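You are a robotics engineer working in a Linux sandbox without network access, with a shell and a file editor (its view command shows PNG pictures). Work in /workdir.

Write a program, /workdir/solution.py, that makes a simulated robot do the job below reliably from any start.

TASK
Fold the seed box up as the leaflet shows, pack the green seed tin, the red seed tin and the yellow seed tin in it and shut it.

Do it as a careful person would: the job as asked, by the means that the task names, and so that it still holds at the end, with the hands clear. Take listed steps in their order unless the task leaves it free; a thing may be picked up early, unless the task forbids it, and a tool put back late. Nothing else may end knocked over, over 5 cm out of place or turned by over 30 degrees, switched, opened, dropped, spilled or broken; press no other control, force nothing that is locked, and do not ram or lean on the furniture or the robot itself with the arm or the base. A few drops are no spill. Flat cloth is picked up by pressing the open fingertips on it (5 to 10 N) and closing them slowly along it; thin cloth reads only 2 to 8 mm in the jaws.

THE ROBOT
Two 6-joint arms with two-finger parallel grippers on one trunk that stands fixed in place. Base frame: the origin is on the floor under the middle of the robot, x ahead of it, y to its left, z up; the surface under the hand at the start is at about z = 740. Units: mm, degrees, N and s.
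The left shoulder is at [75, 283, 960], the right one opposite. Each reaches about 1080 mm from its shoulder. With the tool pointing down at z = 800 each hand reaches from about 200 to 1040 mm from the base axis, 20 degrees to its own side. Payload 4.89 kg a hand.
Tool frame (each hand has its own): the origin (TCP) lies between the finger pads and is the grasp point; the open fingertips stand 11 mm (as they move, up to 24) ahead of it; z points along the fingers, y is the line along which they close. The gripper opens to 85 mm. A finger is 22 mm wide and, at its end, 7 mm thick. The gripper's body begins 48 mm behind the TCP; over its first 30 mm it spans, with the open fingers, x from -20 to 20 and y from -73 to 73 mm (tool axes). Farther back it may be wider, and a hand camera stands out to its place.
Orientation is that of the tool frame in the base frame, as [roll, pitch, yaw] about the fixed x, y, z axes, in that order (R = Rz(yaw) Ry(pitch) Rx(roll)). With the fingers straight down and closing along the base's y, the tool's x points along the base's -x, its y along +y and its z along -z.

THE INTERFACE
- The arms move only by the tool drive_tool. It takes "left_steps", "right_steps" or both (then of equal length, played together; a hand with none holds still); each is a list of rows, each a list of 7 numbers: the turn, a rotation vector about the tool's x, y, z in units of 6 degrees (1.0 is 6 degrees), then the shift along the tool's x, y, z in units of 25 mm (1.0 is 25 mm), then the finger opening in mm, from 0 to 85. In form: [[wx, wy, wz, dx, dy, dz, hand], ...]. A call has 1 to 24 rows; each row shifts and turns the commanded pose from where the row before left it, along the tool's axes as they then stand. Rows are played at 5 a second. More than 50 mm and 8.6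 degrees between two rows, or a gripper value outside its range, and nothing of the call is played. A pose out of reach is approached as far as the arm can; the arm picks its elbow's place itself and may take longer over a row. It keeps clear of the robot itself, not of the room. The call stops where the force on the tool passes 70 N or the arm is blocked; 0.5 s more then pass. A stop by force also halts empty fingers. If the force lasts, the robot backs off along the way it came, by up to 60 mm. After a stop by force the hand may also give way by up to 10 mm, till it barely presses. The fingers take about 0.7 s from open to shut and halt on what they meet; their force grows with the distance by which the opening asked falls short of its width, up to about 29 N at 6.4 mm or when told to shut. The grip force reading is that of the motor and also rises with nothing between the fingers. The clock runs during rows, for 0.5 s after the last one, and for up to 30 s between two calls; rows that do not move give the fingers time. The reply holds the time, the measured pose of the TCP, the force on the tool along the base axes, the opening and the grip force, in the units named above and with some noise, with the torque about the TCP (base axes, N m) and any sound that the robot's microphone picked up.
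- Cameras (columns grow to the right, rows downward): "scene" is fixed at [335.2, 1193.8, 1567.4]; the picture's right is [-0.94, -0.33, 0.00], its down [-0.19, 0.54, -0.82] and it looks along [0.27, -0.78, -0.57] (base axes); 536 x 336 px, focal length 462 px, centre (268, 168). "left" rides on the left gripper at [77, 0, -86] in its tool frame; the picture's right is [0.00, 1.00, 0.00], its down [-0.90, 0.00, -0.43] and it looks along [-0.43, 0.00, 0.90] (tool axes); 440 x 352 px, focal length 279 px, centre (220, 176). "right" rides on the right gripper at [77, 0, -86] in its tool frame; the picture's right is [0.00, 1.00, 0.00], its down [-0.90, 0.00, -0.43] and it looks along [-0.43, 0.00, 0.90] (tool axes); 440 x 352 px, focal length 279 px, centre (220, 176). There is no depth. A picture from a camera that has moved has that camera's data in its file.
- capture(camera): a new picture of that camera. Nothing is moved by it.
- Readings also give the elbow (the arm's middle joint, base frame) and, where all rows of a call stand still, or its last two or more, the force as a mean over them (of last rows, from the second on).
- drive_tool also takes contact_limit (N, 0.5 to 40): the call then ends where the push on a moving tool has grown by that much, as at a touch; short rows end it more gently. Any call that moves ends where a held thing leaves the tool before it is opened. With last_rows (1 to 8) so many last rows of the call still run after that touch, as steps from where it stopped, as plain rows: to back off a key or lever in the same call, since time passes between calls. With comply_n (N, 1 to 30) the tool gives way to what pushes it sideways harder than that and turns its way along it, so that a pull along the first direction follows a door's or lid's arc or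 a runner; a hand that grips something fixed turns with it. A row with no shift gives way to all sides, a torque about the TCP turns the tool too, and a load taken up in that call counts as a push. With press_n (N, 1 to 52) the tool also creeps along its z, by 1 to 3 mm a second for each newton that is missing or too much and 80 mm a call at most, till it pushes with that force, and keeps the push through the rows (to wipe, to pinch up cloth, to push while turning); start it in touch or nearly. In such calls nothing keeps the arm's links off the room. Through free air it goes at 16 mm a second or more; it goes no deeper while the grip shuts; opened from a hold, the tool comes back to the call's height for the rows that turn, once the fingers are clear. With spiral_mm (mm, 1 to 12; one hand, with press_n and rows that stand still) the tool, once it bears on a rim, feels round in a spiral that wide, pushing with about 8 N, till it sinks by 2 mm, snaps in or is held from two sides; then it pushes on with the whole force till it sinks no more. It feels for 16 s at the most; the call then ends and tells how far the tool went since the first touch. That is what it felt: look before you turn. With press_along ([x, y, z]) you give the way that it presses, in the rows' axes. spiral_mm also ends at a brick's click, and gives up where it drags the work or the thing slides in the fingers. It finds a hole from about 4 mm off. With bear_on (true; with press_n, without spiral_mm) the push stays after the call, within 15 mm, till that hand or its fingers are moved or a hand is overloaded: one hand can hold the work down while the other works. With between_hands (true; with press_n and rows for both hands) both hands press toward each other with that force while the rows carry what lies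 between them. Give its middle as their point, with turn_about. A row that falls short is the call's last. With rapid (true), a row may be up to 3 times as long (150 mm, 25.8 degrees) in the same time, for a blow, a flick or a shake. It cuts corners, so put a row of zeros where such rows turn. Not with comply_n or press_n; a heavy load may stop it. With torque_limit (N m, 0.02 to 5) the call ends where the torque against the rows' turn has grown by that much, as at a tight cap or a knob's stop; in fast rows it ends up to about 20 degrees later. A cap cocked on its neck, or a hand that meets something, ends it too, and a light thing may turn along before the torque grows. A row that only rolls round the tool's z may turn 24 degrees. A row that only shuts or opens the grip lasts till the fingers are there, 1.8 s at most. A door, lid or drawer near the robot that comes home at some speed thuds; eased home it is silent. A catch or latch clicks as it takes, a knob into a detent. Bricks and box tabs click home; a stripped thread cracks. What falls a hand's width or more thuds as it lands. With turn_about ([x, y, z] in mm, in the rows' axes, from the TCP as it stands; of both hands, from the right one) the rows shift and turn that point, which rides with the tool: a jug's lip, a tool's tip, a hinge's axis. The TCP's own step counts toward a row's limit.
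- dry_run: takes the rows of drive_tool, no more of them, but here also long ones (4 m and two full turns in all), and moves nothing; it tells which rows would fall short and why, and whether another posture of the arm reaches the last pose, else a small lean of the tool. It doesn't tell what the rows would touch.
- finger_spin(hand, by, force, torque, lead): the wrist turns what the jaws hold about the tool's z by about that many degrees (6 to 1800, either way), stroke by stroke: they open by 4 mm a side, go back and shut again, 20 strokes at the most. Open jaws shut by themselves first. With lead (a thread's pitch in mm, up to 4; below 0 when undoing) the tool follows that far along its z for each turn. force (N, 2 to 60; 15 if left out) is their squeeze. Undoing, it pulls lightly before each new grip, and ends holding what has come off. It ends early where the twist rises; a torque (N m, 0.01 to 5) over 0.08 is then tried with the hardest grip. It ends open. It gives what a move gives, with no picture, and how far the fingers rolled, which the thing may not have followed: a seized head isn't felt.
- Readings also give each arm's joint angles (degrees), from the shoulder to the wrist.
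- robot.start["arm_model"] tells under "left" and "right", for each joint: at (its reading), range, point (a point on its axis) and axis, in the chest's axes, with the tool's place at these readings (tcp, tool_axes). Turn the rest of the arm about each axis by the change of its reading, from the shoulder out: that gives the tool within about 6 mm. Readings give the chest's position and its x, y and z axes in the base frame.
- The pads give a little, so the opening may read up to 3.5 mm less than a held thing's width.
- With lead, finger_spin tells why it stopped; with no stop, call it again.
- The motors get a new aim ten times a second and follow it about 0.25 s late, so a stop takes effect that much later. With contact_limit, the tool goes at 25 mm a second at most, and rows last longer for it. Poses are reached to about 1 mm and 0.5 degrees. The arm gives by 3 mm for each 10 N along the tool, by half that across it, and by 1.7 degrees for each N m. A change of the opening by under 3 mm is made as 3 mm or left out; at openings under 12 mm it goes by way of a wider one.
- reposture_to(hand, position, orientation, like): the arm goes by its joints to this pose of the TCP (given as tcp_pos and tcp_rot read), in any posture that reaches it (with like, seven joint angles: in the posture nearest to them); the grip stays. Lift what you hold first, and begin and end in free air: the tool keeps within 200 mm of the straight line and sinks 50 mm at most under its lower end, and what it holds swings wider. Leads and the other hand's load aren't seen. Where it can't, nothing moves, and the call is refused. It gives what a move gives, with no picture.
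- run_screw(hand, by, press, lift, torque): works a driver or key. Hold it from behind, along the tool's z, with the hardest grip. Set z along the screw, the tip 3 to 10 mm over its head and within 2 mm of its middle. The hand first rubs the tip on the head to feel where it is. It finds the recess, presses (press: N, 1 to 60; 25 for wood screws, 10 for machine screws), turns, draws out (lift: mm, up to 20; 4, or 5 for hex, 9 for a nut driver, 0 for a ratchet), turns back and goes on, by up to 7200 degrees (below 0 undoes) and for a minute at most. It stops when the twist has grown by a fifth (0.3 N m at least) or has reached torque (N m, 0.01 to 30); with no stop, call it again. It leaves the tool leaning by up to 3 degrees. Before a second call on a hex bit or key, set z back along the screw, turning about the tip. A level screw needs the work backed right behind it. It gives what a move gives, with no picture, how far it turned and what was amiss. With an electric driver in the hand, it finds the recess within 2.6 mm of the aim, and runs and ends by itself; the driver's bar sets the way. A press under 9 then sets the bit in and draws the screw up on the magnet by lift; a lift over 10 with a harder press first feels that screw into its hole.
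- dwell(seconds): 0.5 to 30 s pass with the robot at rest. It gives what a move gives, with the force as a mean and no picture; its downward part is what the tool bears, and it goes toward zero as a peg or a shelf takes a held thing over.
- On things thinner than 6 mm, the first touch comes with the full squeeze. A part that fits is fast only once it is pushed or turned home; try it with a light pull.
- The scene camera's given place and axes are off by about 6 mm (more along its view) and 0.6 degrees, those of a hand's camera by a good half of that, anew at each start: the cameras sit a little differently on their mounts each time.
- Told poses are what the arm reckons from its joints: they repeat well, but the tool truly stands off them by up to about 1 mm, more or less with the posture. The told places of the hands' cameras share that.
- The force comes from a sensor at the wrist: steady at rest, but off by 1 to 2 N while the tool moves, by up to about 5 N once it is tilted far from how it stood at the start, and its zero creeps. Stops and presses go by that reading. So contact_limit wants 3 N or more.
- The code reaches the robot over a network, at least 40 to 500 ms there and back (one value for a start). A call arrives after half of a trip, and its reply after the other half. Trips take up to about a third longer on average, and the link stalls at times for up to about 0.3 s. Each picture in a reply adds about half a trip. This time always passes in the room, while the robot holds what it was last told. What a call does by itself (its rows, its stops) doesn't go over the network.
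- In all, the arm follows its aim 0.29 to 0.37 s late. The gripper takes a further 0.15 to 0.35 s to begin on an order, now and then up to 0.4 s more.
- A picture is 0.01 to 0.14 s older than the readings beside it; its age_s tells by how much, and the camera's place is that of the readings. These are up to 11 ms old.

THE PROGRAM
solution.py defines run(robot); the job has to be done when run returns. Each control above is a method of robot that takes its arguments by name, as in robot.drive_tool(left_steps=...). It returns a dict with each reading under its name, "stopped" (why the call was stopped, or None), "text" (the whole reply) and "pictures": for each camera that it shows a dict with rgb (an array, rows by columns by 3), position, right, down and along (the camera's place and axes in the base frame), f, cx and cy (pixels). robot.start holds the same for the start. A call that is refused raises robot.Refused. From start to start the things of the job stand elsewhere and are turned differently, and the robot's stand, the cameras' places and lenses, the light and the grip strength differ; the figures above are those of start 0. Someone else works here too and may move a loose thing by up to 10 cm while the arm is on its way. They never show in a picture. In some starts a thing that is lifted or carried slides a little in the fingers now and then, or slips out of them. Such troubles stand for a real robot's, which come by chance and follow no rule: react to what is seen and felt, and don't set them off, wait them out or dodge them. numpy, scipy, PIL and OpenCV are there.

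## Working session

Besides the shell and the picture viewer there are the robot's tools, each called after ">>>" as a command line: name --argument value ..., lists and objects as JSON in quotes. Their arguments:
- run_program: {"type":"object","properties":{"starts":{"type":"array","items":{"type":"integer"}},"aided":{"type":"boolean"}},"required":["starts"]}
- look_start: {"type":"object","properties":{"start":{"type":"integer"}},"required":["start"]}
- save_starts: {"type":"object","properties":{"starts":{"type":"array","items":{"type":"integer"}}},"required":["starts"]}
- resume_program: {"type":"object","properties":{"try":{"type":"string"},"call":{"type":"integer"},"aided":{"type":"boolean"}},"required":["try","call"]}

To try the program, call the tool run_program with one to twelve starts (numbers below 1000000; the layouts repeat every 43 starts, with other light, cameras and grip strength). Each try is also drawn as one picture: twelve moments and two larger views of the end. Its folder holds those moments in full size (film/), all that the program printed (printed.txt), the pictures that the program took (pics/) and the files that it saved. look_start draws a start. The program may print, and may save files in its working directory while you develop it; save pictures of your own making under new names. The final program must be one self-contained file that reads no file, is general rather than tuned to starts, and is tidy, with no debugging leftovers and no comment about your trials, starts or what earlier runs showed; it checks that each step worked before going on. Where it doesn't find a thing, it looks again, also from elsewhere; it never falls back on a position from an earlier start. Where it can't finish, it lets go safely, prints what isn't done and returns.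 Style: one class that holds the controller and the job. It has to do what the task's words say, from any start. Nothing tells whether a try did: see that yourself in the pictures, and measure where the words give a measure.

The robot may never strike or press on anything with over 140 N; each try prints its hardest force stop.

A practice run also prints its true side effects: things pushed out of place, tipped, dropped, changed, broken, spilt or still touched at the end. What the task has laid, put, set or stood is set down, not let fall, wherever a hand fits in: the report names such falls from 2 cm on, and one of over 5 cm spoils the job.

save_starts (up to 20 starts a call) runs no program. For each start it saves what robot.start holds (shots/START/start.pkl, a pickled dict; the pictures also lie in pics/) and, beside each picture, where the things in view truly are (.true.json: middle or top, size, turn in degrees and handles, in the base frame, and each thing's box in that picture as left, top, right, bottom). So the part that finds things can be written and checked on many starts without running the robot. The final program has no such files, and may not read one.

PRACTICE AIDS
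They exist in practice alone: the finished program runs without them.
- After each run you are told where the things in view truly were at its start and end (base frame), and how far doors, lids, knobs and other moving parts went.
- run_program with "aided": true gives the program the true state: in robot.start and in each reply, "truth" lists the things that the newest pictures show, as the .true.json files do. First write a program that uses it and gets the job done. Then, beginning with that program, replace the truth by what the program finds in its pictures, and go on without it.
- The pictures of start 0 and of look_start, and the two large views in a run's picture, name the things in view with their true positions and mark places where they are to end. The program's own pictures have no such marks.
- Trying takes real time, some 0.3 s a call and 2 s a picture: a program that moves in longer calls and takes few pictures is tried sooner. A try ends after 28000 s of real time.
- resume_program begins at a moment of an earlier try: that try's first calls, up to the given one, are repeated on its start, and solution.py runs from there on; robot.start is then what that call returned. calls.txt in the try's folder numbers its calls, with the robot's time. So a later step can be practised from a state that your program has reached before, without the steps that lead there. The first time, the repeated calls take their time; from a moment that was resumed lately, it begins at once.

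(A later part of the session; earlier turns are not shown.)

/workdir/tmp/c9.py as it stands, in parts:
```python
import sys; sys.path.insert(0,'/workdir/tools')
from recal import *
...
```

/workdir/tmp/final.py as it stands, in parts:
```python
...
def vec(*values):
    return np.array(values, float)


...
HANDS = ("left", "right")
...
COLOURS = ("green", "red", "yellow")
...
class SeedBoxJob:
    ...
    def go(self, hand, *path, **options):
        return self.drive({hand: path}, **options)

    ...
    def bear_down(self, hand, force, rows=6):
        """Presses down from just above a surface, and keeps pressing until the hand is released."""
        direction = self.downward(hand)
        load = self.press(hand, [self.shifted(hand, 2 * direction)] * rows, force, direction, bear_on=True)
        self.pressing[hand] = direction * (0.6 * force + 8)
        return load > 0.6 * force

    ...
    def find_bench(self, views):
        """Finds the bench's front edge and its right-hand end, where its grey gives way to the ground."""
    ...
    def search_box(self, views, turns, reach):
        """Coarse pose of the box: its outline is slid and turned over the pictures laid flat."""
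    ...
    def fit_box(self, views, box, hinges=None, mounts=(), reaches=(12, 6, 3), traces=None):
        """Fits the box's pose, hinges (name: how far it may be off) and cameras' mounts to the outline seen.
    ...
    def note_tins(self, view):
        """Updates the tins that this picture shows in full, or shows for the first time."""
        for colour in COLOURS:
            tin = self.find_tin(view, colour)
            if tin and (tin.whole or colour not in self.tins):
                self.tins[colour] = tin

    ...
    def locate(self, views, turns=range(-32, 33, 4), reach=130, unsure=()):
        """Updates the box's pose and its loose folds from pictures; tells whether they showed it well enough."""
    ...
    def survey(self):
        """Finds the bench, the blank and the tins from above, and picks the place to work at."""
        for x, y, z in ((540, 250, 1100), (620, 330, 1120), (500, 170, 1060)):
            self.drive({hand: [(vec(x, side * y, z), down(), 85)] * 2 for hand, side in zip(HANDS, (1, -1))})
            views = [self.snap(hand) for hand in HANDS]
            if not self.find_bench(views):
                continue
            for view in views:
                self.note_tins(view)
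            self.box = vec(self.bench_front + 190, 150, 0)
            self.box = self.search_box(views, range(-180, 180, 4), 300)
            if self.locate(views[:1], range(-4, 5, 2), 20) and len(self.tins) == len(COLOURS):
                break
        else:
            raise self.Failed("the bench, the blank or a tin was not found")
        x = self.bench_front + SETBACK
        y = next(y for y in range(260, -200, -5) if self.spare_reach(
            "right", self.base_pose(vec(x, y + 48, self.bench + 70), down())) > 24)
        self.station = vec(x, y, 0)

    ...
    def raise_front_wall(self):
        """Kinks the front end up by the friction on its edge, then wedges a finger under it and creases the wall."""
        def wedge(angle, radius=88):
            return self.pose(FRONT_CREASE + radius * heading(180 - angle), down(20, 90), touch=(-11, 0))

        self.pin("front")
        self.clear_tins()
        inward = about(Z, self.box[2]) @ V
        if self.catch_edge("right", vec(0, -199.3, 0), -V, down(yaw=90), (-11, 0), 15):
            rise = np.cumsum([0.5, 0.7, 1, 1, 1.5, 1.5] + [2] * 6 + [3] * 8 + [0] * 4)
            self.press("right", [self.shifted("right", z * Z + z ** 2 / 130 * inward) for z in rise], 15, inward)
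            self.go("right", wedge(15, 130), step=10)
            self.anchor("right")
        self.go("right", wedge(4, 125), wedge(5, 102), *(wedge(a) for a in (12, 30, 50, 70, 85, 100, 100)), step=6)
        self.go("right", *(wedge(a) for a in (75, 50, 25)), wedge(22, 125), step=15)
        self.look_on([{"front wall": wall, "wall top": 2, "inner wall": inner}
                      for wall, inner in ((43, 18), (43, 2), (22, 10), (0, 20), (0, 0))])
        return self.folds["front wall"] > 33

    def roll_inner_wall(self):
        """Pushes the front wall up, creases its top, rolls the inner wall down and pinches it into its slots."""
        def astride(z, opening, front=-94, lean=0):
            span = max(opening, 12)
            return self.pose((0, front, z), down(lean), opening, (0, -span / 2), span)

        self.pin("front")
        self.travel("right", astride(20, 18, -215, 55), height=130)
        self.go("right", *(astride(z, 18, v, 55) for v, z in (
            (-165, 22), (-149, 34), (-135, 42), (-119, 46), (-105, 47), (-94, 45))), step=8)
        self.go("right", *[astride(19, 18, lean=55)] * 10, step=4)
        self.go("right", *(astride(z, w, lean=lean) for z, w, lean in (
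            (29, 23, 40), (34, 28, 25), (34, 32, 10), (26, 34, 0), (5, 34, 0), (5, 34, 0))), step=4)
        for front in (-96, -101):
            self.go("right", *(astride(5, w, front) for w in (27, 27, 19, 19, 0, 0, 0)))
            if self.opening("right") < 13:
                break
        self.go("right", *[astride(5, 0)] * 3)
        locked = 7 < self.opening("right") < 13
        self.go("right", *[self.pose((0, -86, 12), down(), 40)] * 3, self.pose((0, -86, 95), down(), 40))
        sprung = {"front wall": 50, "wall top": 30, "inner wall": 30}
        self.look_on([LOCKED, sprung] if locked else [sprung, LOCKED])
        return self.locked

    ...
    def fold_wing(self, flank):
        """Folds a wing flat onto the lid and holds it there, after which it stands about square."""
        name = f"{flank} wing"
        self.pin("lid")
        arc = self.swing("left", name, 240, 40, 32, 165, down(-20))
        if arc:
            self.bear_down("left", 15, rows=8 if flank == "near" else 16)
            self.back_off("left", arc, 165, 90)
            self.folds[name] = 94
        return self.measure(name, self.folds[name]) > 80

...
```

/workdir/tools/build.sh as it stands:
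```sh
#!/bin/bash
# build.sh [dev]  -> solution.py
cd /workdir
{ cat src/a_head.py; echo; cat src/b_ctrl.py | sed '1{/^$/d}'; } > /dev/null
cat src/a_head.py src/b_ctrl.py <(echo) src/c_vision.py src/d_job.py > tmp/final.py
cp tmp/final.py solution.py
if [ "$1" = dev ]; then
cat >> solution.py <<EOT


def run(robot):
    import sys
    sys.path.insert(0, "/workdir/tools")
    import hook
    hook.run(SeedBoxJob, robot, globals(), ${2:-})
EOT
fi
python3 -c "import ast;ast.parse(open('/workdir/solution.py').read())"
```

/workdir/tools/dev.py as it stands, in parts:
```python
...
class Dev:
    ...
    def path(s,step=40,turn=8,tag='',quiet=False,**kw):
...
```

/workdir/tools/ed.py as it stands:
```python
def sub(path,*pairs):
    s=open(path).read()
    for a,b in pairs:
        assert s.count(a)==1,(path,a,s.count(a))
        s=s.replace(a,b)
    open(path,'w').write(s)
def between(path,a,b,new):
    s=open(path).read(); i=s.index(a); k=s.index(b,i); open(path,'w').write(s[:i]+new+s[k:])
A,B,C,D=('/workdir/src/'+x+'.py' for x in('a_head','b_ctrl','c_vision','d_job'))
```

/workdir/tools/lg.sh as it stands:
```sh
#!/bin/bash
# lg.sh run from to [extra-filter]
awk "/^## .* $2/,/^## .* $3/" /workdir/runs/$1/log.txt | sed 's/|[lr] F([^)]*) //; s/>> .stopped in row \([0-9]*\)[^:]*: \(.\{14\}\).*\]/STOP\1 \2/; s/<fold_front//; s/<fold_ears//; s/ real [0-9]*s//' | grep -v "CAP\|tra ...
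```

```bash
cd /workdir; cat > tmp/p4.py <<'EOF'
import sys; sys.path.insert(0,'/workdir/tools')
from ed import *
sub(D,("""            for view in views:
                self.note_tins(view)
            self.box = vec(self.bench_front + 190, 150, 0)
            self.box = self.search_box(views, range(-180, 180, 4), 300)
            if self.locate(views[:1], range(-4, 5, 2), 20) and len(self.tins) == len(COLOURS):
                break
""","""            self.box = vec(self.bench_front + 190, 150, 0)
            self.box = self.search_box(views, range(-180, 180, 4), 300)
            fit = self.fit_box(views, self.search_box(views[:1], range(-4, 5, 2), 20), mounts=HANDS, reaches=(16, 8, 4, 3))
            if fit.good:
                self.box, self.mounts = fit.box, fit.mounts
            for view in views:
                self.note_tins(view)
            if fit.good and self.find_bench(views) and len(self.tins) == len(COLOURS):
                break
"""),
("[2] * 6 + [3] * 8 + [0] * 4","[2] * 4 + [3] * 4 + [4] * 6 + [0] * 4"),("z ** 2 / 130","z ** 2 / 95"),
("""(-135, 42), (-119, 46), (-105, 47), (-94, 45))), step=8)
        self.go("right", *[astride(19, 18, lean=55)] * 10, step=4)""","""(-135, 42), (-119, 46), (-105, 47), (-96, 45))), step=8)
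        self.go("right", *[astride(19, 18, -96.5, 55)] * 10, step=4)"""),
("def astride(z, opening, front=-94, lean=0)","def astride(z, opening, front=-94.5, lean=0)"))
EOF
python3 tmp/p4.py; tools/lg.sh 035_start12 'pack ' 'shut ' 'likel\|conta=6 \|look_at_tin\|  fit' | cut -c1-130 | head -50; grep -h "== " runs/03[35]*/log.txt | grep False | sort | uniq -c
```

```text
## 267 pack
268 583 release<travel |r5 (30.1,30.0,16.1) w0.0 e(-0.5,-0.7,-2.7) 
## 270 pack_next
273 591 take_tin<pack_next |r2 (85.4,-403,36.0) w78.0 
275 595 take_tin<pack_next |r3 (85.4,-403,0.9) w0.0 
276 597 take_tin<pack_next |r3 (85.4,-403,11.2) w78.0 
   == pack_next() -> False
## 276 pack_next
   == pack_next() -> False
## 278 pack_next
283 610 press<bear_down press=8 |r6 (65.7,-484,17.8) w0.0 e(-0.5,0.2,-4.2) F(1.6,1.6,7.0) 
284 611 press<slide_tin press=8 |r3 (68.5,-488,17.7) w0.0 e(0.0,1.3,3.5) F(-1.7,1.0,8.1) 
285 612 release<travel |r3 (71.5,-488,33.3) w0.0 
   == pack_next() -> False
## 287 pack_next
290 619 take_tin<pack_next |r2 (69.3,-488,36.7) w78.4 
292 623 take_tin<pack_next |r3 (69.2,-488,5.3) w53.9 
293 628 carry_tin<pack_next |r20 (-1.0,47.6,71.6) w53.9 e(-0.9,-0.4,1.6) 
295 633 carry_tin<pack_next |r3 (-0.7,47.6,10.4) w63.7 
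296 634 carry_tin<pack_next |r2 (-0.6,47.9,84.8) w63.7 
   == pack_next() -> False
## 298 pack_next
301 642 take_tin<pack_next |r2 (137,-273,36.5) w78.4 
303 645 take_tin<pack_next |r3 (137,-273,5.2) w53.9 
304 649 carry_tin<pack_next |r16 (37.8,-27.5,70.1) w53.9 
306 655 carry_tin<pack_next |r3 (38.0,-27.6,10.3) w63.7 
307 656 carry_tin<pack_next |r2 (37.5,-28.1,85.4) w63.7 
   == pack_next() -> False
## 309 pack_next
314 669 press<bear_down press=8 |r6 (204,-456,21.8) w0.0 F(-0.4,1.8,8.2) 
315 670 press<slide_tin press=8 |r5 (178,-463,21.8) w0.0 e(1.6,0.3,4.1) F(3.5,1.3,7.2) 
316 672 release<travel |r3 (178,-463,35.0) w0.0 
   == pack_next() -> False
## 318 pack_next
321 680 take_tin<pack_next |r2 (180,-463,36.9) w78.4 
323 684 take_tin<pack_next |r3 (180,-463,5.3) w53.9 
324 688 carry_tin<pack_next |r16 (-39.6,-27.3,70.2) w53.9 
326 694 carry_tin<pack_next |r3 (-39.2,-26.9,10.7) w63.7 
327 695 carry_tin<pack_next |r2 (-39.8,-27.3,84.4) w63.7 
   == pack_next() -> True
## 329 shut
      1    == fold_front_ear('far',) -> False
      2    == fold_front_ear('near',) -> False
     33    == pack_next() -> False
     16    == raise_front_wall() -> False
      5    == roll_inner_wall() -> False
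```

```bash
cd /workdir; tools/lg.sh 035_start1 'fold_lid_flaps' 'pack ' 'likel\|conta=6 \|look_at_tin\|press=6\| catch_edge' | cut -c1-150 | head -50; tools/lg.sh 035_start1 'shut ' 'ZZZ' 'likel\|conta=6 ' | cut -c1-190
```

```text
## 142 fold_lid_flaps
## 142 fold_wing_near
143 366 release<travel |l5 (0.1,37.3,21.7) w0.0 e(0.1,-0.1,4.2) 
147 379 press<bear_down press=42 |r6 (-0.7,184,2.1) w0.0 e(-0.7,-1.6,-4.3) F(0.6,5.4,37.7) 
      fit (612,230,-0.6) m97 s0.98 err(-0.6,-0.8,-0.1) NBE=98 FBE=101
152 388 press<catch_edge press=20 |l6 (-145,236,0.5) w0.0 F(-18.0,1.2,3.2)  BOX(612.2,230.5,-0.7)
153 392 press<swing press=20 |l13 (-134,235,26.6) w0.0 e(-3.3,0.0,0.7) F(-15.5,1.7,4.3) LLW=38 BOX(612.2,229.8,-1.2)
154 395 swing<fold_wing |l12 (-72.8,236,15.4) w0.0 e(-0.3,0.2,2.4) F(-1.4,-2.1,4.7) LLW=155
155 396 swing<fold_wing |l1 (-72.0,236,13.1) w0.0 e(0.2,0.6,2.6) F(0.0,-0.6,4.7) LLW=160
156 398 swing<fold_wing |l1 (-71.9,236,12.4) w0.0 e(0.7,1.0,2.0) F(0.1,0.4,4.8) 
157 400 press<bear_down press=15 |l8 (-73.5,235,5.5) w0.0 e(-0.7,0.7,-2.9) F(0.3,-2.8,13.9) LLW=172
158 402 release<back_off |l4 (-72.7,235,23.0) w0.0 e(-1.0,0.1,1.9) LLW=145
159 404 back_off<fold_wing |l5 (-127,235,33.5) w0.0 LLW=98
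      fit (611,229,-1.1) m159 s1.00 err(-0.8,-0.8,0.1) NW=91 NBE=98 FBE=101
   == fold_wing('near',) -> True
## 161 fold_wing_far
165 416 press<catch_edge press=20 |l6 (143,236,2.3) w0.0 e(-2.1,0.8,1.6) F(17.0,0.0,0.6) RLW=2 BOX(611.7,229.5,-0.6)
166 419 press<swing press=20 |l13 (130,237,29.7) w0.0 e(0.7,1.4,3.8) F(13.6,0.6,6.0) RLW=43
167 423 swing<fold_wing |l12 (72.2,236,15.3) w0.0 e(-0.5,0.6,2.3) F(-0.4,-0.7,4.6) RLW=155
168 424 swing<fold_wing |l1 (72.2,236,12.7) w0.0 e(-0.9,0.8,2.1) F(-1.6,0.7,5.0) RLW=159
169 425 swing<fold_wing |l1 (72.1,236,12.5) w0.0 e(-1.4,1.0,1.6) F(-1.1,1.1,4.8) 
170 429 press<bear_down press=15 |l16 (71.6,235,5.7) w0.0 e(-1.6,0.4,-3.2) F(1.1,-0.2,14.3) RLW=172
171 431 release<back_off |l4 (73.4,235,22.2) w0.0 RLW=144
172 433 back_off<fold_wing |l5 (128,236,33.0) w0.0 RLW=100
      fit (610,229,-0.2) m156 s0.97 err(-1.1,-0.6,0.1) NW=91 NBE=98 FW=100 FBE=101
   == fold_wing('far',) -> True
## 174 fold_flap
178 446 press<catch_edge press=20 |l6 (0.5,369,-0.1) w0.0 F(2.6,20.7,-0.3) 
179 450 press<swing press=20 |l13 (0.8,357,29.3) w0.0 e(0.6,3.3,3.6) F(-2.1,14.5,7.5) LF=45
180 452 swing<fold_flap |l7 (0.0,325,33.8) w0.0 F(0.6,3.7,0.2) LF=94
181 453 swing<fold_flap |l1 (0.2,324,33.9) w0.0 F(-0.5,4.0,0.2) LF=96
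182 454 swing<fold_flap |l1 (0.3,325,33.4) w0.0 F(-0.2,3.2,1.9) 
183 456 back_off<fold_flap |l5 (0.5,371,13.2) w0.0 LF=51
      fit (611,228,-0.2) m157 s1.00 err(-0.9,-1.8,0.1) F=50 NW=91 NBE=98 FW=100 FBE=101
   == fold_flap() -> True
## 185 fold_back_wall
## 185 lift_lid
187 465 release<travel |r6 (0.7,188,11.6) w0.0 e(-1.8,-2.0,-9.0) 
190 472 press<bear_down press=30 |r6 (29.1,29.8,2.9) w0.0 e(-1.0,-0.3,-3.5) F(-0.6,3.6,29.8) 
      fit (611,230,-0.4) m195 s0.98 err(-1.5,-0.8,-0.1) F=53 NW=91 NBE=98 FW=100 FBE=101
193 479 lift_lid<fold_back_wall |l3 (-90.7,235,11.7) w2.7 LLW=90
194 483 lift_lid<fold_back_wall |l15 (-91.0,81.4,144) w2.7 F(-4.1,3.4,-4.0) BW=89 L=2 BOX(612.7,230.5,-0.5)
195 487 lift_lid<fold_back_wall 
196 489 lift_lid<fold_back_wall |l7 (-90.0,191,105) w2.7 e(1.6,-0.2,0.0) BW=42
197 491 lift_lid<fold_back_wall |l3 (-90.4,191,106) w39.9 BW=36 L=-0
198 492 lift_lid<fold_back_wall |l2 (-90.1,189,187) w39.9 
      fit (612,228,-0.7) m179 s0.97 err(-1.5,-1.2,-0.2) BW=36 F=52 NW=91 NBE=98 FW=102 FBE=101
   == lift_lid() -> True
## 201 pack
## 263 shut
## 263 shut_lid
266 637 press<bear_down press=20 |r6 (-0.7,-82.9,54.5) w0.0 e(-0.5,-0.1,-5.1) F(0.4,1.7,18.9) 
268 642 lower_lid<shut_lid |l7 (-0.3,220,39.5) w0.0 e(-0.2,1.6,0.8) BW=40
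269 646 lower_lid<shut_lid |l19 (-1.0,57.2,116) w0.0 e(-1.0,2.0,1.2) BW=91 L=28
270 648 lower_lid<shut_lid |l6 (-1.2,79.6,83.7) w79.2 e(-1.2,1.8,0.7) 
271 650 lower_lid<shut_lid |l5 (-0.1,65.3,69.5) w79.2 e(-0.1,2.2,0.8) L=55
272 652 release<lower_lid |r4 (0.0,-81.6,70.6) w0.0 LF=42
273 654 lower_lid<shut_lid |r3 (0.4,-155,96.5) w0.0 
274 656 lower_lid<shut_lid |l4 (-0.3,59.7,58.1) w79.2 L=70 BOX(612.6,227.5,-0.3)
275 658 tuck_flap<shut_lid |r10 (-0.7,-92.5,88.3) w0.0 BW=88 L=74 LF=57 BOX(612.6,229.8,-0.4)
276 661 tuck_flap<shut_lid |r6 (-0.1,-76.0,83.1) w0.0 e(-0.1,-1.8,-0.1) F(-1.4,-7.4,1.8) BW=86 L=76 LBE=92 LF=94 RBE=92 BOX(612.9,231.1,-0.6)
277 663 tuck_flap<shut_lid |l8 (0.1,60.1,50.7) w79.6 e(0.1,3.3,1.2) F(-1.4,3.9,1.5) |r8 (-0.5,-80.4,60.2) w0.0 F(-1.0,-4.8,2.0) L=82 LBE=90 LF=92 RBE=89
278 665 tuck_flap<shut_lid |l6 (-0.1,58.4,44.2) w79.2 e(-0.1,2.1,1.0) |r6 (-0.9,-83.5,59.8) w0.0 L=88
279 667 tuck_flap<shut_lid |r2 (-0.1,-121,76.7) w0.0 
280 668 tuck_flap<shut_lid |l4 (-0.1,58.1,37.8) w79.2 e(-0.2,1.9,0.8) BW=88 L=92 LF=87
282 673 shut_lid<shut conta=12 |r9 (-0.1,-57.5,54.4) w0.0 
283 675 shut_lid<shut |l6 (-0.6,89.0,129) w85.3 e(-0.6,1.9,-0.0) 
      fit (611,229,-0.6) m179 s0.98 err(-1.3,-0.9,-0.1) BW=85 L=93 F=88 NW=91 NBE=98 FW=101 FBE=101
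   == shut_lid() -> True
```

```bash
cd /workdir; cat > tmp/p5.py <<'EOF'
import sys; sys.path.insert(0,'/workdir/tools')
from ed import *
sub(D,("""self.bear_down("left", 15, rows=8 if flank == "near" else 16)""","""self.bear_down("left", 9, rows=5)"""))
EOF
python3 tmp/p5.py; tools/build.sh dev; python3 tools/mock.py 1 3 2>&1 | tail -3
```

```text
   slide yellow [ 859. -180.] -> [ 789 -189]
The box is folded, packed and shut.
3 front 506 station [618. 230.   0.] calls 240 pics 50 t 604 
```

>>> run_program --starts '[3,0,2,4,8,9]' --aided true

```text
start 3: the program ran to its end; ended at 678 s after 299 calls; force stops 0; side effects: none; picture: runs/036_start3/film.png
truly, at the start (base frame, mm): seed box middle [743.0, 218.0, 741.0], turned 12.0 degrees; seed tin middle [639.0, -25.0, 749.0], turned 3.0 degrees; seed box inside top [742.0, 220.0, 743.0], turned 12.0 degrees; seed tin middle [740.0, -133.0, 749.0], turned -123.0 degrees; seed tin middle [859.0, -180.0, 749.0], turned 107.0 degrees; seed box left side middle [623.0, 192.0, 741.0], turned to 0.0 degrees (shut 90.0, open 0.0); seed box left back ear middle [598.0, 306.0, 741.0], turned to 0.0 degrees (shut 90.0, open 0.0); seed box left front ear middle [649.0, 77.0, 741.0], turned to -0.0 degrees (shut 90.0, open 0.0); seed box left lid wing middle [583.0, 421.0, 741.0], turned to 0.0 degrees (shut 90.0, open 0.0); seed box back wall middle [717.0, 332.0, 741.0], turned to -0.0 degrees (shut 90.0, open 0.0); seed box front wall middle [768.0, 103.0, 741.0], turned to -0.0 degrees (shut 90.0, open 0.0); seed box lid middle [693.0, 442.0, 741.0], turned to 0.0 degrees (shut 90.0, open 0.0); seed box wall top middle [774.0, 75.0, 741.0], turned to -0.0 degrees (shut 90.0, open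 0.0); seed box inner wall middle [780.0, 47.0, 741.0], turned to -0.0 degrees (shut 90.0, open 0.0)
truly, at the end (base frame, mm): seed box middle [613.0, 225.0, 741.0], turned 0.0 degrees; seed box inside top [613.0, 227.0, 743.0], turned 0.0 degrees; seed box wall top middle [613.0, 136.0, 793.0], turned to 88.9 degrees (shut 90.0, open 0.0); seed box lid flap middle [613.0, 145.0, 771.0], turned to 86.9 degrees (shut 90.0, open 0.0); seed box lid middle [613.0, 232.0, 792.0], turned to 92.7 degrees (shut 90.0, open 0.0); seed box inner wall middle [613.0, 140.0, 768.0], turned to 90.3 degrees (shut 90.0, open 0.0); seed box front wall middle [613.0, 133.0, 767.0], turned to 89.4 degrees (shut 90.0, open 0.0); seed box left lid wing middle [521.0, 229.0, 772.0], turned to 90.0 degrees (shut 90.0, open 0.0); seed box left side middle [516.0, 225.0, 767.0], turned to 90.1 degrees (shut 90.0, open 0.0); seed box right lid wing middle [704.0, 228.0, 772.0], turned to 93.9 degrees (shut 90.0, open 0.0); seed box right side middle [709.0, 225.0, 767.0], turned to 90.5 degrees (shut 90.0, open 0.0); seed box left back ear middle [545.0, 314.0, 767.0], turned to 89.5 degrees (shut 90.0, open 0.0); seed box back wall middle [613.0, 318.0, 767.0], turned to 87.5 degrees (shut 90.0, open 0.0); seed box right back ear middle [681.0, 313.0, 767.0], turned to 89.5 degrees (shut 90.0, open 0.0)
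truly, parts that move: seed box left side turns from 90 (shut) to 0 (open) degrees: 0 at the start, -0.1 to 160.3 on the way, 90.1 at the end; seed box left back ear turns from 90 (shut) to 0 (open) degrees: 0 at the start, -75.3 to 172.1 on the way, 89.5 at the end; seed box left front ear turns from 90 (shut) to 0 (open) degrees: -0 at the start, -76.4 to 90.3 on the way, 89.6 at the end; seed box left lid wing turns from 90 (shut) to 0 (open) degrees: 0 at the start, -0.1 to 167.9 on the way, 90 at the end; seed box back wall turns from 90 (shut) to 0 (open) degrees: -0 at the start, -0.2 to 90.8 on the way, 87.5 at the end; seed box front wall turns from 90 (shut) to 0 (open) degrees: -0 at the start, -0 to 90.6 on the way, 89.4 at the end; seed box lid turns from 90 (shut) to 0 (open) degrees: 0 at the start, -0.4 to 92.7 on the way, 92.7 at the end; seed box wall top turns from 90 (shut) to 0 (open) degrees: -0 at the start, -0 to 97.3 on the way, 88.9 at the end
survey ok: call 3, 2s, real 7s
set_out ok: call 66, 121s, real 212s
fold_sides ok: call 98, 196s, real 381s
fold_ears ok: call 133, 296s, real 601s
144 retry raise_front_wall()
fold_front ok: call 168, 399s, real 834s
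fold_lid_flaps ok: call 212, 492s, real 1040s
fold_back_wall ok: call 228, 532s, real 1125s
pack ok: call 273, 623s, real 1270s
shut ok: call 299, 678s, real 1378s
The box is folded, packed and shut.
FW=89 IW=90 LFE=90 LLW=90 LS=90 L=93 LF=87 RFE=90 RLW=94 RS=90 WT=89

start 0: the program ran to its end; ended at 677 s after 289 calls; force stops 0; side effects: none; picture: runs/036_start0/film.png
truly, at the start (base frame, mm): seed box middle [777.0, 216.0, 741.0], turned -3.0 degrees; seed tin middle [653.0, -119.0, 749.0], turned -137.0 degrees; seed box inside top [777.0, 218.0, 743.0], turned -3.0 degrees; seed tin middle [802.0, -133.0, 749.0], turned 127.0 degrees; seed tin middle [955.0, -119.0, 749.0], turned -72.0 degrees; seed box left back ear middle [660.0, 338.0, 741.0], turned to 0.0 degrees (shut 90.0, open 0.0); seed box left lid wing middle [676.0, 453.0, 741.0], turned to 0.0 degrees (shut 90.0, open 0.0); seed box left side middle [655.0, 221.0, 741.0], turned to 0.0 degrees (shut 90.0, open 0.0); seed box inner wall middle [769.0, 42.0, 741.0], turned to -0.0 degrees (shut 90.0, open 0.0); seed box back wall middle [782.0, 333.0, 741.0], turned to -0.0 degrees (shut 90.0, open 0.0); seed box lid middle [787.0, 445.0, 741.0], turned to 0.0 degrees (shut 90.0, open 0.0); seed box wall top middle [771.0, 70.0, 741.0], turned to -0.0 degrees (shut 90.0, open 0.0); seed box left front ear middle [650.0, 104.0, 741.0], turned to -0.0 degrees (shut 90.0, open 0.0); seed box front wall middle [772.0, 99.0, 741.0], turned to -0.0 degrees (shut 90.0, open 0.0); seed box lid flap middle [792.0, 552.0, 741.0], turned to 0.0 degrees (shut 90.0, open 0.0)
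truly, at the end (base frame, mm): seed box middle [661.0, 192.0, 741.0], turned -1.0 degrees; seed box inside top [661.0, 194.0, 743.0], turned -1.0 degrees; seed box wall top middle [659.0, 103.0, 793.0], turned to 89.2 degrees (shut 90.0, open 0.0); seed box lid flap middle [659.0, 112.0, 771.0], turned to 87.2 degrees (shut 90.0, open 0.0); seed box lid middle [661.0, 199.0, 792.0], turned to 92.5 degrees (shut 90.0, open 0.0); seed box inner wall middle [659.0, 107.0, 768.0], turned to 90.0 degrees (shut 90.0, open 0.0); seed box front wall middle [658.0, 100.0, 767.0], turned to 89.4 degrees (shut 90.0, open 0.0); seed box left lid wing middle [569.0, 198.0, 772.0], turned to 89.8 degrees (shut 90.0, open 0.0); seed box left side middle [564.0, 194.0, 767.0], turned to 90.3 degrees (shut 90.0, open 0.0); seed box right lid wing middle [751.0, 194.0, 773.0], turned to 93.5 degrees (shut 90.0, open 0.0); seed box right side middle [757.0, 190.0, 767.0], turned to 90.4 degrees (shut 90.0, open 0.0); seed box left back ear middle [595.0, 282.0, 767.0], turned to 89.5 degrees (shut 90.0, open 0.0); seed box back wall middle [663.0, 285.0, 767.0], turned to 87.5 degrees (shut 90.0, open 0.0); seed box right back ear middle [730.0, 279.0, 767.0], turned to 89.5 degrees (shut 90.0, open 0.0)
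truly, parts that move: seed box left back ear turns from 90 (shut) to 0 (open) degrees: 0 at the start, -74.9 to 172 on the way, 89.5 at the end; seed box left lid wing turns from 90 (shut) to 0 (open) degrees: 0 at the start, 0 to 166.5 on the way, 89.8 at the end; seed box left side turns from 90 (shut) to 0 (open) degrees: 0 at the start, -0.1 to 159.9 on the way, 90.3 at the end; seed box inner wall turns from 90 (shut) to 0 (open) degrees: -0 at the start, -1.5 to 108.4 on the way, 90 at the end; seed box back wall turns from 90 (shut) to 0 (open) degrees: -0 at the start, -0.3 to 90.8 on the way, 87.5 at the end; seed box lid turns from 90 (shut) to 0 (open) degrees: 0 at the start, -0.5 to 92.5 on the way, 92.5 at the end; seed box wall top turns from 90 (shut) to 0 (open) degrees: -0 at the start, -0 to 98.4 on the way, 89.2 at the end; seed box left front ear turns from 90 (shut) to 0 (open) degrees: -0 at the start, -74.9 to 90.4 on the way, 89.6 at the end
survey ok: call 3, 2s, real 9s
set_out ok: call 56, 109s, real 193s
fold_sides ok: call 88, 185s, real 365s
fold_ears ok: call 123, 288s, real 587s
134 retry raise_front_wall()
fold_front ok: call 158, 393s, real 826s
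fold_lid_flaps ok: call 202, 485s, real 1035s
fold_back_wall ok: call 218, 527s, real 1122s
pack ok: call 263, 621s, real 1274s
shut ok: call 289, 677s, real 1380s
The box is folded, packed and shut.
FW=89 IW=90 LFE=90 LLW=90 LS=90 L=92 LF=87 RFE=90 RLW=94 RS=90 WT=89

start 2: the program ran to its end; ended at 666 s after 309 calls; force stops 0; side effects: none; picture: runs/036_start2/film.png
truly, at the start (base frame, mm): seed box middle [824.0, 218.0, 741.0], turned 13.0 degrees; seed tin middle [682.0, -64.0, 749.0], turned 140.0 degrees; seed box inside top [824.0, 220.0, 743.0], turned 13.0 degrees; seed tin middle [818.0, -199.0, 749.0], turned 114.0 degrees; seed tin middle [1012.0, -67.0, 749.0], turned 151.0 degrees; seed box left lid wing middle [664.0, 421.0, 741.0], turned to 0.0 degrees (shut 90.0, open 0.0); seed box left back ear middle [680.0, 305.0, 741.0], turned to 0.0 degrees (shut 90.0, open 0.0); seed box lid middle [774.0, 442.0, 741.0], turned to 0.0 degrees (shut 90.0, open 0.0); seed box back wall middle [799.0, 333.0, 741.0], turned to -0.0 degrees (shut 90.0, open 0.0); seed box lid flap middle [751.0, 547.0, 741.0], turned to 0.0 degrees (shut 90.0, open 0.0); seed box left side middle [705.0, 191.0, 741.0], turned to 0.0 degrees (shut 90.0, open 0.0); seed box left front ear middle [731.0, 77.0, 741.0], turned to -0.0 degrees (shut 90.0, open 0.0); seed box right lid wing middle [883.0, 470.0, 741.0], turned to 0.0 degrees (shut 90.0, open 0.0); seed box inner wall middle [863.0, 48.0, 741.0], turned to -0.0 degrees (shut 90.0, open 0.0); seed box right back ear middle [918.0, 359.0, 741.0], turned to 0.0 degrees (shut 90.0, open 0.0); seed box wall top middle [856.0, 76.0, 741.0], turned to -0.0 degrees (shut 90.0, open 0.0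)
truly, at the end (base frame, mm): seed box middle [711.0, 139.0, 741.0], turned 1.0 degrees; seed box inside top [711.0, 140.0, 743.0], turned 1.0 degrees; seed box wall top middle [712.0, 50.0, 793.0], turned to 90.1 degrees (shut 90.0, open 0.0); seed box lid flap middle [712.0, 59.0, 771.0], turned to 87.1 degrees (shut 90.0, open 0.0); seed box lid middle [711.0, 146.0, 792.0], turned to 92.6 degrees (shut 90.0, open 0.0); seed box inner wall middle [712.0, 54.0, 767.0], turned to 89.1 degrees (shut 90.0, open 0.0); seed box front wall middle [712.0, 47.0, 767.0], turned to 89.4 degrees (shut 90.0, open 0.0); seed box left lid wing middle [619.0, 141.0, 772.0], turned to 90.0 degrees (shut 90.0, open 0.0); seed box left side middle [614.0, 137.0, 767.0], turned to 90.3 degrees (shut 90.0, open 0.0); seed box right lid wing middle [801.0, 144.0, 772.0], turned to 93.5 degrees (shut 90.0, open 0.0); seed box right side middle [807.0, 140.0, 767.0], turned to 90.4 degrees (shut 90.0, open 0.0); seed box left back ear middle [641.0, 226.0, 767.0], turned to 89.5 degrees (shut 90.0, open 0.0); seed box back wall middle [709.0, 231.0, 767.0], turned to 87.5 degrees (shut 90.0, open 0.0); seed box right back ear middle [777.0, 228.0, 767.0], turned to 89.5 degrees (shut 90.0, open 0.0)
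truly, parts that move: seed box left lid wing turns from 90 (shut) to 0 (open) degrees: 0 at the start, -0.2 to 166.2 on the way, 90 at the end; seed box left back ear turns from 90 (shut) to 0 (open) degrees: 0 at the start, -74.5 to 172 on the way, 89.5 at the end; seed box lid turns from 90 (shut) to 0 (open) degrees: 0 at the start, -0.4 to 92.6 on the way, 92.6 at the end; seed box back wall turns from 90 (shut) to 0 (open) degrees: -0 at the start, -0.2 to 90.8 on the way, 87.5 at the end; seed box lid flap turns from 90 (shut) to 0 (open) degrees: 0 at the start, 0 to 102.6 on the way, 87.1 at the end; seed box left side turns from 90 (shut) to 0 (open) degrees: 0 at the start, -0.1 to 159.7 on the way, 90.3 at the end; seed box left front ear turns from 90 (shut) to 0 (open) degrees: -0 at the start, -74.5 to 91 on the way, 89.6 at the end; seed box right lid wing turns from 90 (shut) to 0 (open) degrees: 0 at the start, 0 to 170.7 on the way, 93.5 at the end
survey ok: call 3, 2s, real 6s
set_out ok: call 67, 117s, real 200s
fold_sides ok: call 100, 191s, real 356s
fold_ears ok: call 135, 289s, real 558s
146 retry raise_front_wall()
fold_front ok: call 170, 390s, real 783s
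fold_lid_flaps ok: call 213, 476s, real 969s
fold_back_wall ok: call 229, 514s, real 1047s
pack ok: call 283, 613s, real 1202s
shut ok: call 309, 666s, real 1306s
The box is folded, packed and shut.
FW=89 IW=89 LFE=90 LLW=90 LS=90 L=93 LF=87 RFE=90 RLW=94 RS=90 WT=90

start 4: the program ran to its end; ended at 666 s after 311 calls; force stops 0; side effects: none; picture: runs/036_start4/film.png
truly, at the start (base frame, mm): seed box middle [773.0, 283.0, 741.0], turned 12.0 degrees; seed tin middle [699.0, -137.0, 749.0], turned -146.0 degrees; seed box inside top [773.0, 284.0, 743.0], turned 12.0 degrees; seed tin middle [729.0, -10.0, 749.0], turned -55.0 degrees; seed tin middle [864.0, -192.0, 749.0], turned -153.0 degrees; seed box left back ear middle [629.0, 371.0, 741.0], turned to 0.0 degrees (shut 90.0, open 0.0); seed box left lid wing middle [614.0, 486.0, 741.0], turned to 0.0 degrees (shut 90.0, open 0.0); seed box back wall middle [748.0, 397.0, 741.0], turned to -0.0 degrees (shut 90.0, open 0.0); seed box left side middle [654.0, 257.0, 741.0], turned to 0.0 degrees (shut 90.0, open 0.0); seed box lid middle [724.0, 507.0, 741.0], turned to 0.0 degrees (shut 90.0, open 0.0); seed box lid flap middle [702.0, 612.0, 741.0], turned to 0.0 degrees (shut 90.0, open 0.0); seed box right back ear middle [867.0, 423.0, 741.0], turned to 0.0 degrees (shut 90.0, open 0.0); seed box right lid wing middle [833.0, 534.0, 741.0], turned to 0.0 degrees (shut 90.0, open 0.0); seed box left front ear middle [679.0, 142.0, 741.0], turned to -0.0 degrees (shut 90.0, open 0.0); seed box right side middle [892.0, 309.0, 741.0], turned to 0.0 degrees (shut 90.0, open 0.0); seed box front wall middle [798.0, 168.0, 741.0], turned to -0.0 degrees (shut 90.0, open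 0.0)
truly, at the end (base frame, mm): seed box middle [706.0, 149.0, 741.0], turned 1.0 degrees; seed box inside top [706.0, 150.0, 743.0], turned 1.0 degrees; seed box wall top middle [709.0, 60.0, 793.0], turned to 89.7 degrees (shut 90.0, open 0.0); seed box lid flap middle [708.0, 68.0, 770.0], turned to 86.9 degrees (shut 90.0, open 0.0); seed box lid middle [706.0, 156.0, 792.0], turned to 92.7 degrees (shut 90.0, open 0.0); seed box inner wall middle [708.0, 64.0, 767.0], turned to 89.5 degrees (shut 90.0, open 0.0); seed box front wall middle [709.0, 57.0, 767.0], turned to 89.4 degrees (shut 90.0, open 0.0); seed box left lid wing middle [614.0, 150.0, 772.0], turned to 89.6 degrees (shut 90.0, open 0.0); seed box left side middle [610.0, 146.0, 767.0], turned to 90.5 degrees (shut 90.0, open 0.0); seed box right lid wing middle [797.0, 155.0, 772.0], turned to 92.8 degrees (shut 90.0, open 0.0); seed box right side middle [803.0, 151.0, 767.0], turned to 90.5 degrees (shut 90.0, open 0.0); seed box left back ear middle [636.0, 235.0, 767.0], turned to 89.5 degrees (shut 90.0, open 0.0); seed box back wall middle [704.0, 241.0, 767.0], turned to 87.5 degrees (shut 90.0, open 0.0); seed box right back ear middle [772.0, 239.0, 767.0], turned to 89.5 degrees (shut 90.0, open 0.0)
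truly, parts that move: seed box left back ear turns from 90 (shut) to 0 (open) degrees: 0 at the start, -75.3 to 172 on the way, 89.5 at the end; seed box left lid wing turns from 90 (shut) to 0 (open) degrees: 0 at the start, -0.3 to 165.9 on the way, 89.6 at the end; seed box back wall turns from 90 (shut) to 0 (open) degrees: -0 at the start, -0.2 to 90.8 on the way, 87.5 at the end; seed box left side turns from 90 (shut) to 0 (open) degrees: 0 at the start, -0.3 to 160.3 on the way, 90.5 at the end; seed box lid turns from 90 (shut) to 0 (open) degrees: 0 at the start, -0.6 to 92.7 on the way, 92.7 at the end; seed box lid flap turns from 90 (shut) to 0 (open) degrees: 0 at the start, 0 to 96.5 on the way, 86.9 at the end; seed box right back ear turns from 90 (shut) to 0 (open) degrees: 0 at the start, -77.6 to 172 on the way, 89.5 at the end; seed box right lid wing turns from 90 (shut) to 0 (open) degrees: 0 at the start, 0 to 169.7 on the way, 92.8 at the end
survey ok: call 3, 2s, real 7s
set_out ok: call 80, 134s, real 231s
fold_sides ok: call 113, 208s, real 384s
fold_ears ok: call 147, 305s, real 578s
158 retry raise_front_wall()
fold_front ok: call 182, 407s, real 808s
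202 retry fold_wing('near',)
fold_lid_flaps ok: call 233, 505s, real 1012s
fold_back_wall ok: call 249, 542s, real 1085s
pack ok: call 285, 614s, real 1197s
shut ok: call 311, 666s, real 1302s
The box is folded, packed and shut.
FW=89 IW=90 LFE=90 LLW=90 LS=90 L=93 LF=87 RFE=90 RLW=93 RS=90 WT=90

start 8: the program ran to its end; ended at 650 s after 307 calls; force stops 0; side effects: none; picture: runs/036_start8/film.png
truly, at the start (base frame, mm): seed box middle [655.0, 139.0, 741.0], turned 1.0 degrees; seed tin middle [670.0, -135.0, 749.0], turned 27.0 degrees; seed box inside top [655.0, 141.0, 743.0], turned 1.0 degrees; seed tin middle [701.0, -291.0, 749.0], turned -123.0 degrees; seed tin middle [961.0, -141.0, 749.0], turned 93.0 degrees; seed box left side middle [533.0, 136.0, 741.0], turned to 0.0 degrees (shut 90.0, open 0.0); seed box left back ear middle [531.0, 253.0, 741.0], turned to 0.0 degrees (shut 90.0, open 0.0); seed box back wall middle [653.0, 256.0, 741.0], turned to -0.0 degrees (shut 90.0, open 0.0); seed box left front ear middle [536.0, 19.0, 741.0], turned to -0.0 degrees (shut 90.0, open 0.0); seed box front wall middle [658.0, 22.0, 741.0], turned to -0.0 degrees (shut 90.0, open 0.0); seed box left lid wing middle [538.0, 369.0, 741.0], turned to 0.0 degrees (shut 90.0, open 0.0); seed box lid middle [650.0, 368.0, 741.0], turned to 0.0 degrees (shut 90.0, open 0.0); seed box right side middle [777.0, 142.0, 741.0], turned to 0.0 degrees (shut 90.0, open 0.0); seed box wall top middle [659.0, -7.0, 741.0], turned to -0.0 degrees (shut 90.0, open 0.0); seed box right back ear middle [775.0, 258.0, 741.0], turned to 0.0 degrees (shut 90.0, open 0.0); seed box inner wall middle [659.0, -36.0, 741.0], turned to -0.0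 degrees (shut 90.0, open 0.0)
truly, at the end (base frame, mm): seed box middle [611.0, 232.0, 741.0], turned -1.0 degrees; seed box inside top [611.0, 233.0, 743.0], turned -1.0 degrees; seed box wall top middle [609.0, 143.0, 793.0], turned to 90.0 degrees (shut 90.0, open 0.0); seed box lid flap middle [610.0, 152.0, 770.0], turned to 86.9 degrees (shut 90.0, open 0.0); seed box lid middle [611.0, 239.0, 792.0], turned to 92.8 degrees (shut 90.0, open 0.0); seed box inner wall middle [610.0, 147.0, 767.0], turned to 89.2 degrees (shut 90.0, open 0.0); seed box front wall middle [609.0, 140.0, 767.0], turned to 89.4 degrees (shut 90.0, open 0.0); seed box left lid wing middle [519.0, 237.0, 772.0], turned to 90.0 degrees (shut 90.0, open 0.0); seed box left side middle [515.0, 233.0, 767.0], turned to 90.3 degrees (shut 90.0, open 0.0); seed box right lid wing middle [702.0, 234.0, 772.0], turned to 92.8 degrees (shut 90.0, open 0.0); seed box right side middle [707.0, 230.0, 767.0], turned to 90.5 degrees (shut 90.0, open 0.0); seed box left back ear middle [545.0, 321.0, 767.0], turned to 89.5 degrees (shut 90.0, open 0.0); seed box back wall middle [613.0, 324.0, 767.0], turned to 87.5 degrees (shut 90.0, open 0.0); seed box right back ear middle [680.0, 319.0, 767.0], turned to 89.5 degrees (shut 90.0, open 0.0); leaflet middle [992.0, 159.0, 873.0], turned -86.0 degrees
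truly, parts that move: seed box left side turns from 90 (shut) to 0 (open) degrees: 0 at the start, -0.2 to 160.6 on the way, 90.3 at the end; seed box left back ear turns from 90 (shut) to 0 (open) degrees: 0 at the start, -76.8 to 172.1 on the way, 89.5 at the end; seed box back wall turns from 90 (shut) to 0 (open) degrees: -0 at the start, -0.3 to 90.8 on the way, 87.5 at the end; seed box left front ear turns from 90 (shut) to 0 (open) degrees: -0 at the start, -77.5 to 90.4 on the way, 89.6 at the end; seed box front wall turns from 90 (shut) to 0 (open) degrees: -0 at the start, -0.1 to 90.6 on the way, 89.4 at the end; seed box left lid wing turns from 90 (shut) to 0 (open) degrees: 0 at the start, 0 to 168.4 on the way, 90 at the end; seed box lid turns from 90 (shut) to 0 (open) degrees: 0 at the start, -0.4 to 92.8 on the way, 92.8 at the end; seed box right side turns from 90 (shut) to 0 (open) degrees: 0 at the start, 0 to 160.5 on the way, 90.5 at the end
survey ok: call 3, 2s, real 6s
set_out ok: call 58, 102s, real 184s
fold_sides ok: call 91, 174s, real 350s
fold_ears ok: call 125, 269s, real 554s
136 retry raise_front_wall()
fold_front ok: call 160, 368s, real 792s
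fold_lid_flaps ok: call 204, 453s, real 989s
fold_back_wall ok: call 220, 490s, real 1067s
pack ok: call 281, 599s, real 1253s
shut ok: call 307, 650s, real 1361s
The box is folded, packed and shut.
FW=89 IW=89 LFE=90 LLW=90 LS=90 L=93 LF=87 RFE=90 RLW=93 RS=90 WT=90

start 9: the program ran to its end; ended at 658 s after 292 calls; force stops 0; side effects: none; picture: runs/036_start9/film.png
truly, at the start (base frame, mm): seed box middle [815.0, 207.0, 741.0], turned 4.0 degrees; seed tin middle [741.0, -161.0, 749.0], turned -73.0 degrees; seed box inside top [815.0, 209.0, 743.0], turned 4.0 degrees; seed tin middle [911.0, -59.0, 749.0], turned -89.0 degrees; seed tin middle [936.0, -186.0, 749.0], turned 22.0 degrees; seed box left back ear middle [685.0, 315.0, 741.0], turned to 0.0 degrees (shut 90.0, open 0.0); seed box left side middle [693.0, 198.0, 741.0], turned to 0.0 degrees (shut 90.0, open 0.0); seed box left lid wing middle [687.0, 431.0, 741.0], turned to 0.0 degrees (shut 90.0, open 0.0); seed box left front ear middle [702.0, 81.0, 741.0], turned to -0.0 degrees (shut 90.0, open 0.0); seed box back wall middle [807.0, 324.0, 741.0], turned to -0.0 degrees (shut 90.0, open 0.0); seed box lid middle [799.0, 436.0, 741.0], turned to 0.0 degrees (shut 90.0, open 0.0); seed box front wall middle [824.0, 90.0, 741.0], turned to -0.0 degrees (shut 90.0, open 0.0); seed box inner wall middle [828.0, 33.0, 741.0], turned to -0.0 degrees (shut 90.0, open 0.0); seed box wall top middle [826.0, 61.0, 741.0], turned to -0.0 degrees (shut 90.0, open 0.0)
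truly, at the end (base frame, mm): seed box middle [716.0, 146.0, 741.0], turned 0.0 degrees; seed box inside top [716.0, 148.0, 743.0], turned 0.0 degrees; seed box wall top middle [716.0, 57.0, 793.0], turned to 87.0 degrees (shut 90.0, open 0.0); seed box lid flap middle [716.0, 66.0, 771.0], turned to 87.1 degrees (shut 90.0, open 0.0); seed box lid middle [716.0, 153.0, 792.0], turned to 92.6 degrees (shut 90.0, open 0.0); seed box inner wall middle [716.0, 61.0, 768.0], turned to 92.2 degrees (shut 90.0, open 0.0); seed box front wall middle [716.0, 54.0, 767.0], turned to 89.4 degrees (shut 90.0, open 0.0); seed box left lid wing middle [624.0, 149.0, 772.0], turned to 89.7 degrees (shut 90.0, open 0.0); seed box left side middle [619.0, 146.0, 767.0], turned to 90.2 degrees (shut 90.0, open 0.0); seed box right lid wing middle [806.0, 150.0, 772.0], turned to 94.1 degrees (shut 90.0, open 0.0); seed box right side middle [812.0, 146.0, 767.0], turned to 90.2 degrees (shut 90.0, open 0.0); seed box left back ear middle [648.0, 234.0, 767.0], turned to 89.5 degrees (shut 90.0, open 0.0); seed box back wall middle [716.0, 239.0, 767.0], turned to 87.5 degrees (shut 90.0, open 0.0); seed box right back ear middle [784.0, 235.0, 767.0], turned to 89.5 degrees (shut 90.0, open 0.0)
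truly, parts that move: seed box left back ear turns from 90 (shut) to 0 (open) degrees: 0 at the start, -75.2 to 172 on the way, 89.5 at the end; seed box left side turns from 90 (shut) to 0 (open) degrees: 0 at the start, -0.1 to 160 on the way, 90.2 at the end; seed box left lid wing turns from 90 (shut) to 0 (open) degrees: 0 at the start, 0 to 168.4 on the way, 89.7 at the end; seed box left front ear turns from 90 (shut) to 0 (open) degrees: -0 at the start, -75.5 to 91 on the way, 89.6 at the end; seed box back wall turns from 90 (shut) to 0 (open) degrees: -0 at the start, -0.2 to 90.8 on the way, 87.5 at the end; seed box lid turns from 90 (shut) to 0 (open) degrees: 0 at the start, -2.6 to 92.6 on the way, 92.6 at the end; seed box front wall turns from 90 (shut) to 0 (open) degrees: -0 at the start, -0.1 to 90.6 on the way, 89.4 at the end; seed box inner wall turns from 90 (shut) to 0 (open) degrees: -0 at the start, -1.3 to 109.1 on the way, 92.2 at the end
survey ok: call 3, 2s, real 8s
set_out ok: call 57, 105s, real 192s
fold_sides ok: call 90, 182s, real 361s
fold_ears ok: call 125, 282s, real 572s
136 retry raise_front_wall()
fold_front ok: call 160, 384s, real 810s
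fold_lid_flaps ok: call 204, 475s, real 1018s
fold_back_wall ok: call 221, 517s, real 1100s
pack ok: call 266, 605s, real 1244s
shut ok: call 292, 658s, real 1359s
The box is folded, packed and shut.
FW=89 IW=92 LFE=90 LLW=90 LS=90 L=93 LF=87 RFE=90 RLW=94 RS=90 WT=87
```

```bash
cd /workdir; tools/lg.sh 036_start3 raise_front roll_inner 'conta=6\|press=6\|fit\|likel' | head -120
```

```text
## 133 raise_front_wall
135 302 catch_edge<raise_front_wall |r2 (-0.2,-218,-0.7) w0.0 
137 306 press<catch_edge press=15 |r6 (0.1,-210,-1.0) w0.0 e(0.2,1.7,-0.0) F(-0.9,-16.1,5.4) 
138 312 press<raise_front_wall press=15 |r24 (0.0,-177,49.0) w0.0 IW=-2 WT=6 BOX(612.3,229.6,-0.3)
139 314 raise_front_wall |r7 (0.2,-227,31.2) w0.0 
140 320 raise_front_wall |r24 (-0.2,-158,65.6) w0.0 
141 324 raise_front_wall |r15 (-0.7,-87.2,84.2) w0.0 
142 327 raise_front_wall |r12 (-0.3,-218,44.7) w0.0 
   == raise_front_wall() -> False
## 144 raise_front_wall
146 337 catch_edge<raise_front_wall |r2 (0.1,-218,-0.8) w0.0 
148 341 press<catch_edge press=15 |r6 (0.4,-210,-0.9) w0.0 F(-1.9,-15.6,3.7) 
149 347 press<raise_front_wall press=15 |r24 (0.9,-179,50.3) w0.0 F(-0.1,-5.2,3.4) FW=7 IW=14 WT=44
150 349 raise_front_wall |r7 (0.1,-227,31.2) w0.0 FW=-0 IW=0 WT=18
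151 355 raise_front_wall |r24 (0.3,-158,64.9) w0.0 FW=33 IW=7 WT=34
152 358 raise_front_wall |r15 (0.7,-86.7,84.9) w0.0 FW=83 LFE=89 RFE=89 WT=32
153 362 raise_front_wall |r12 (-0.3,-218,45.4) w0.0 FW=40 IW=1 LFE=84 RFE=82 WT=19
   == raise_front_wall() -> True
## 155 roll_inner_wall
```

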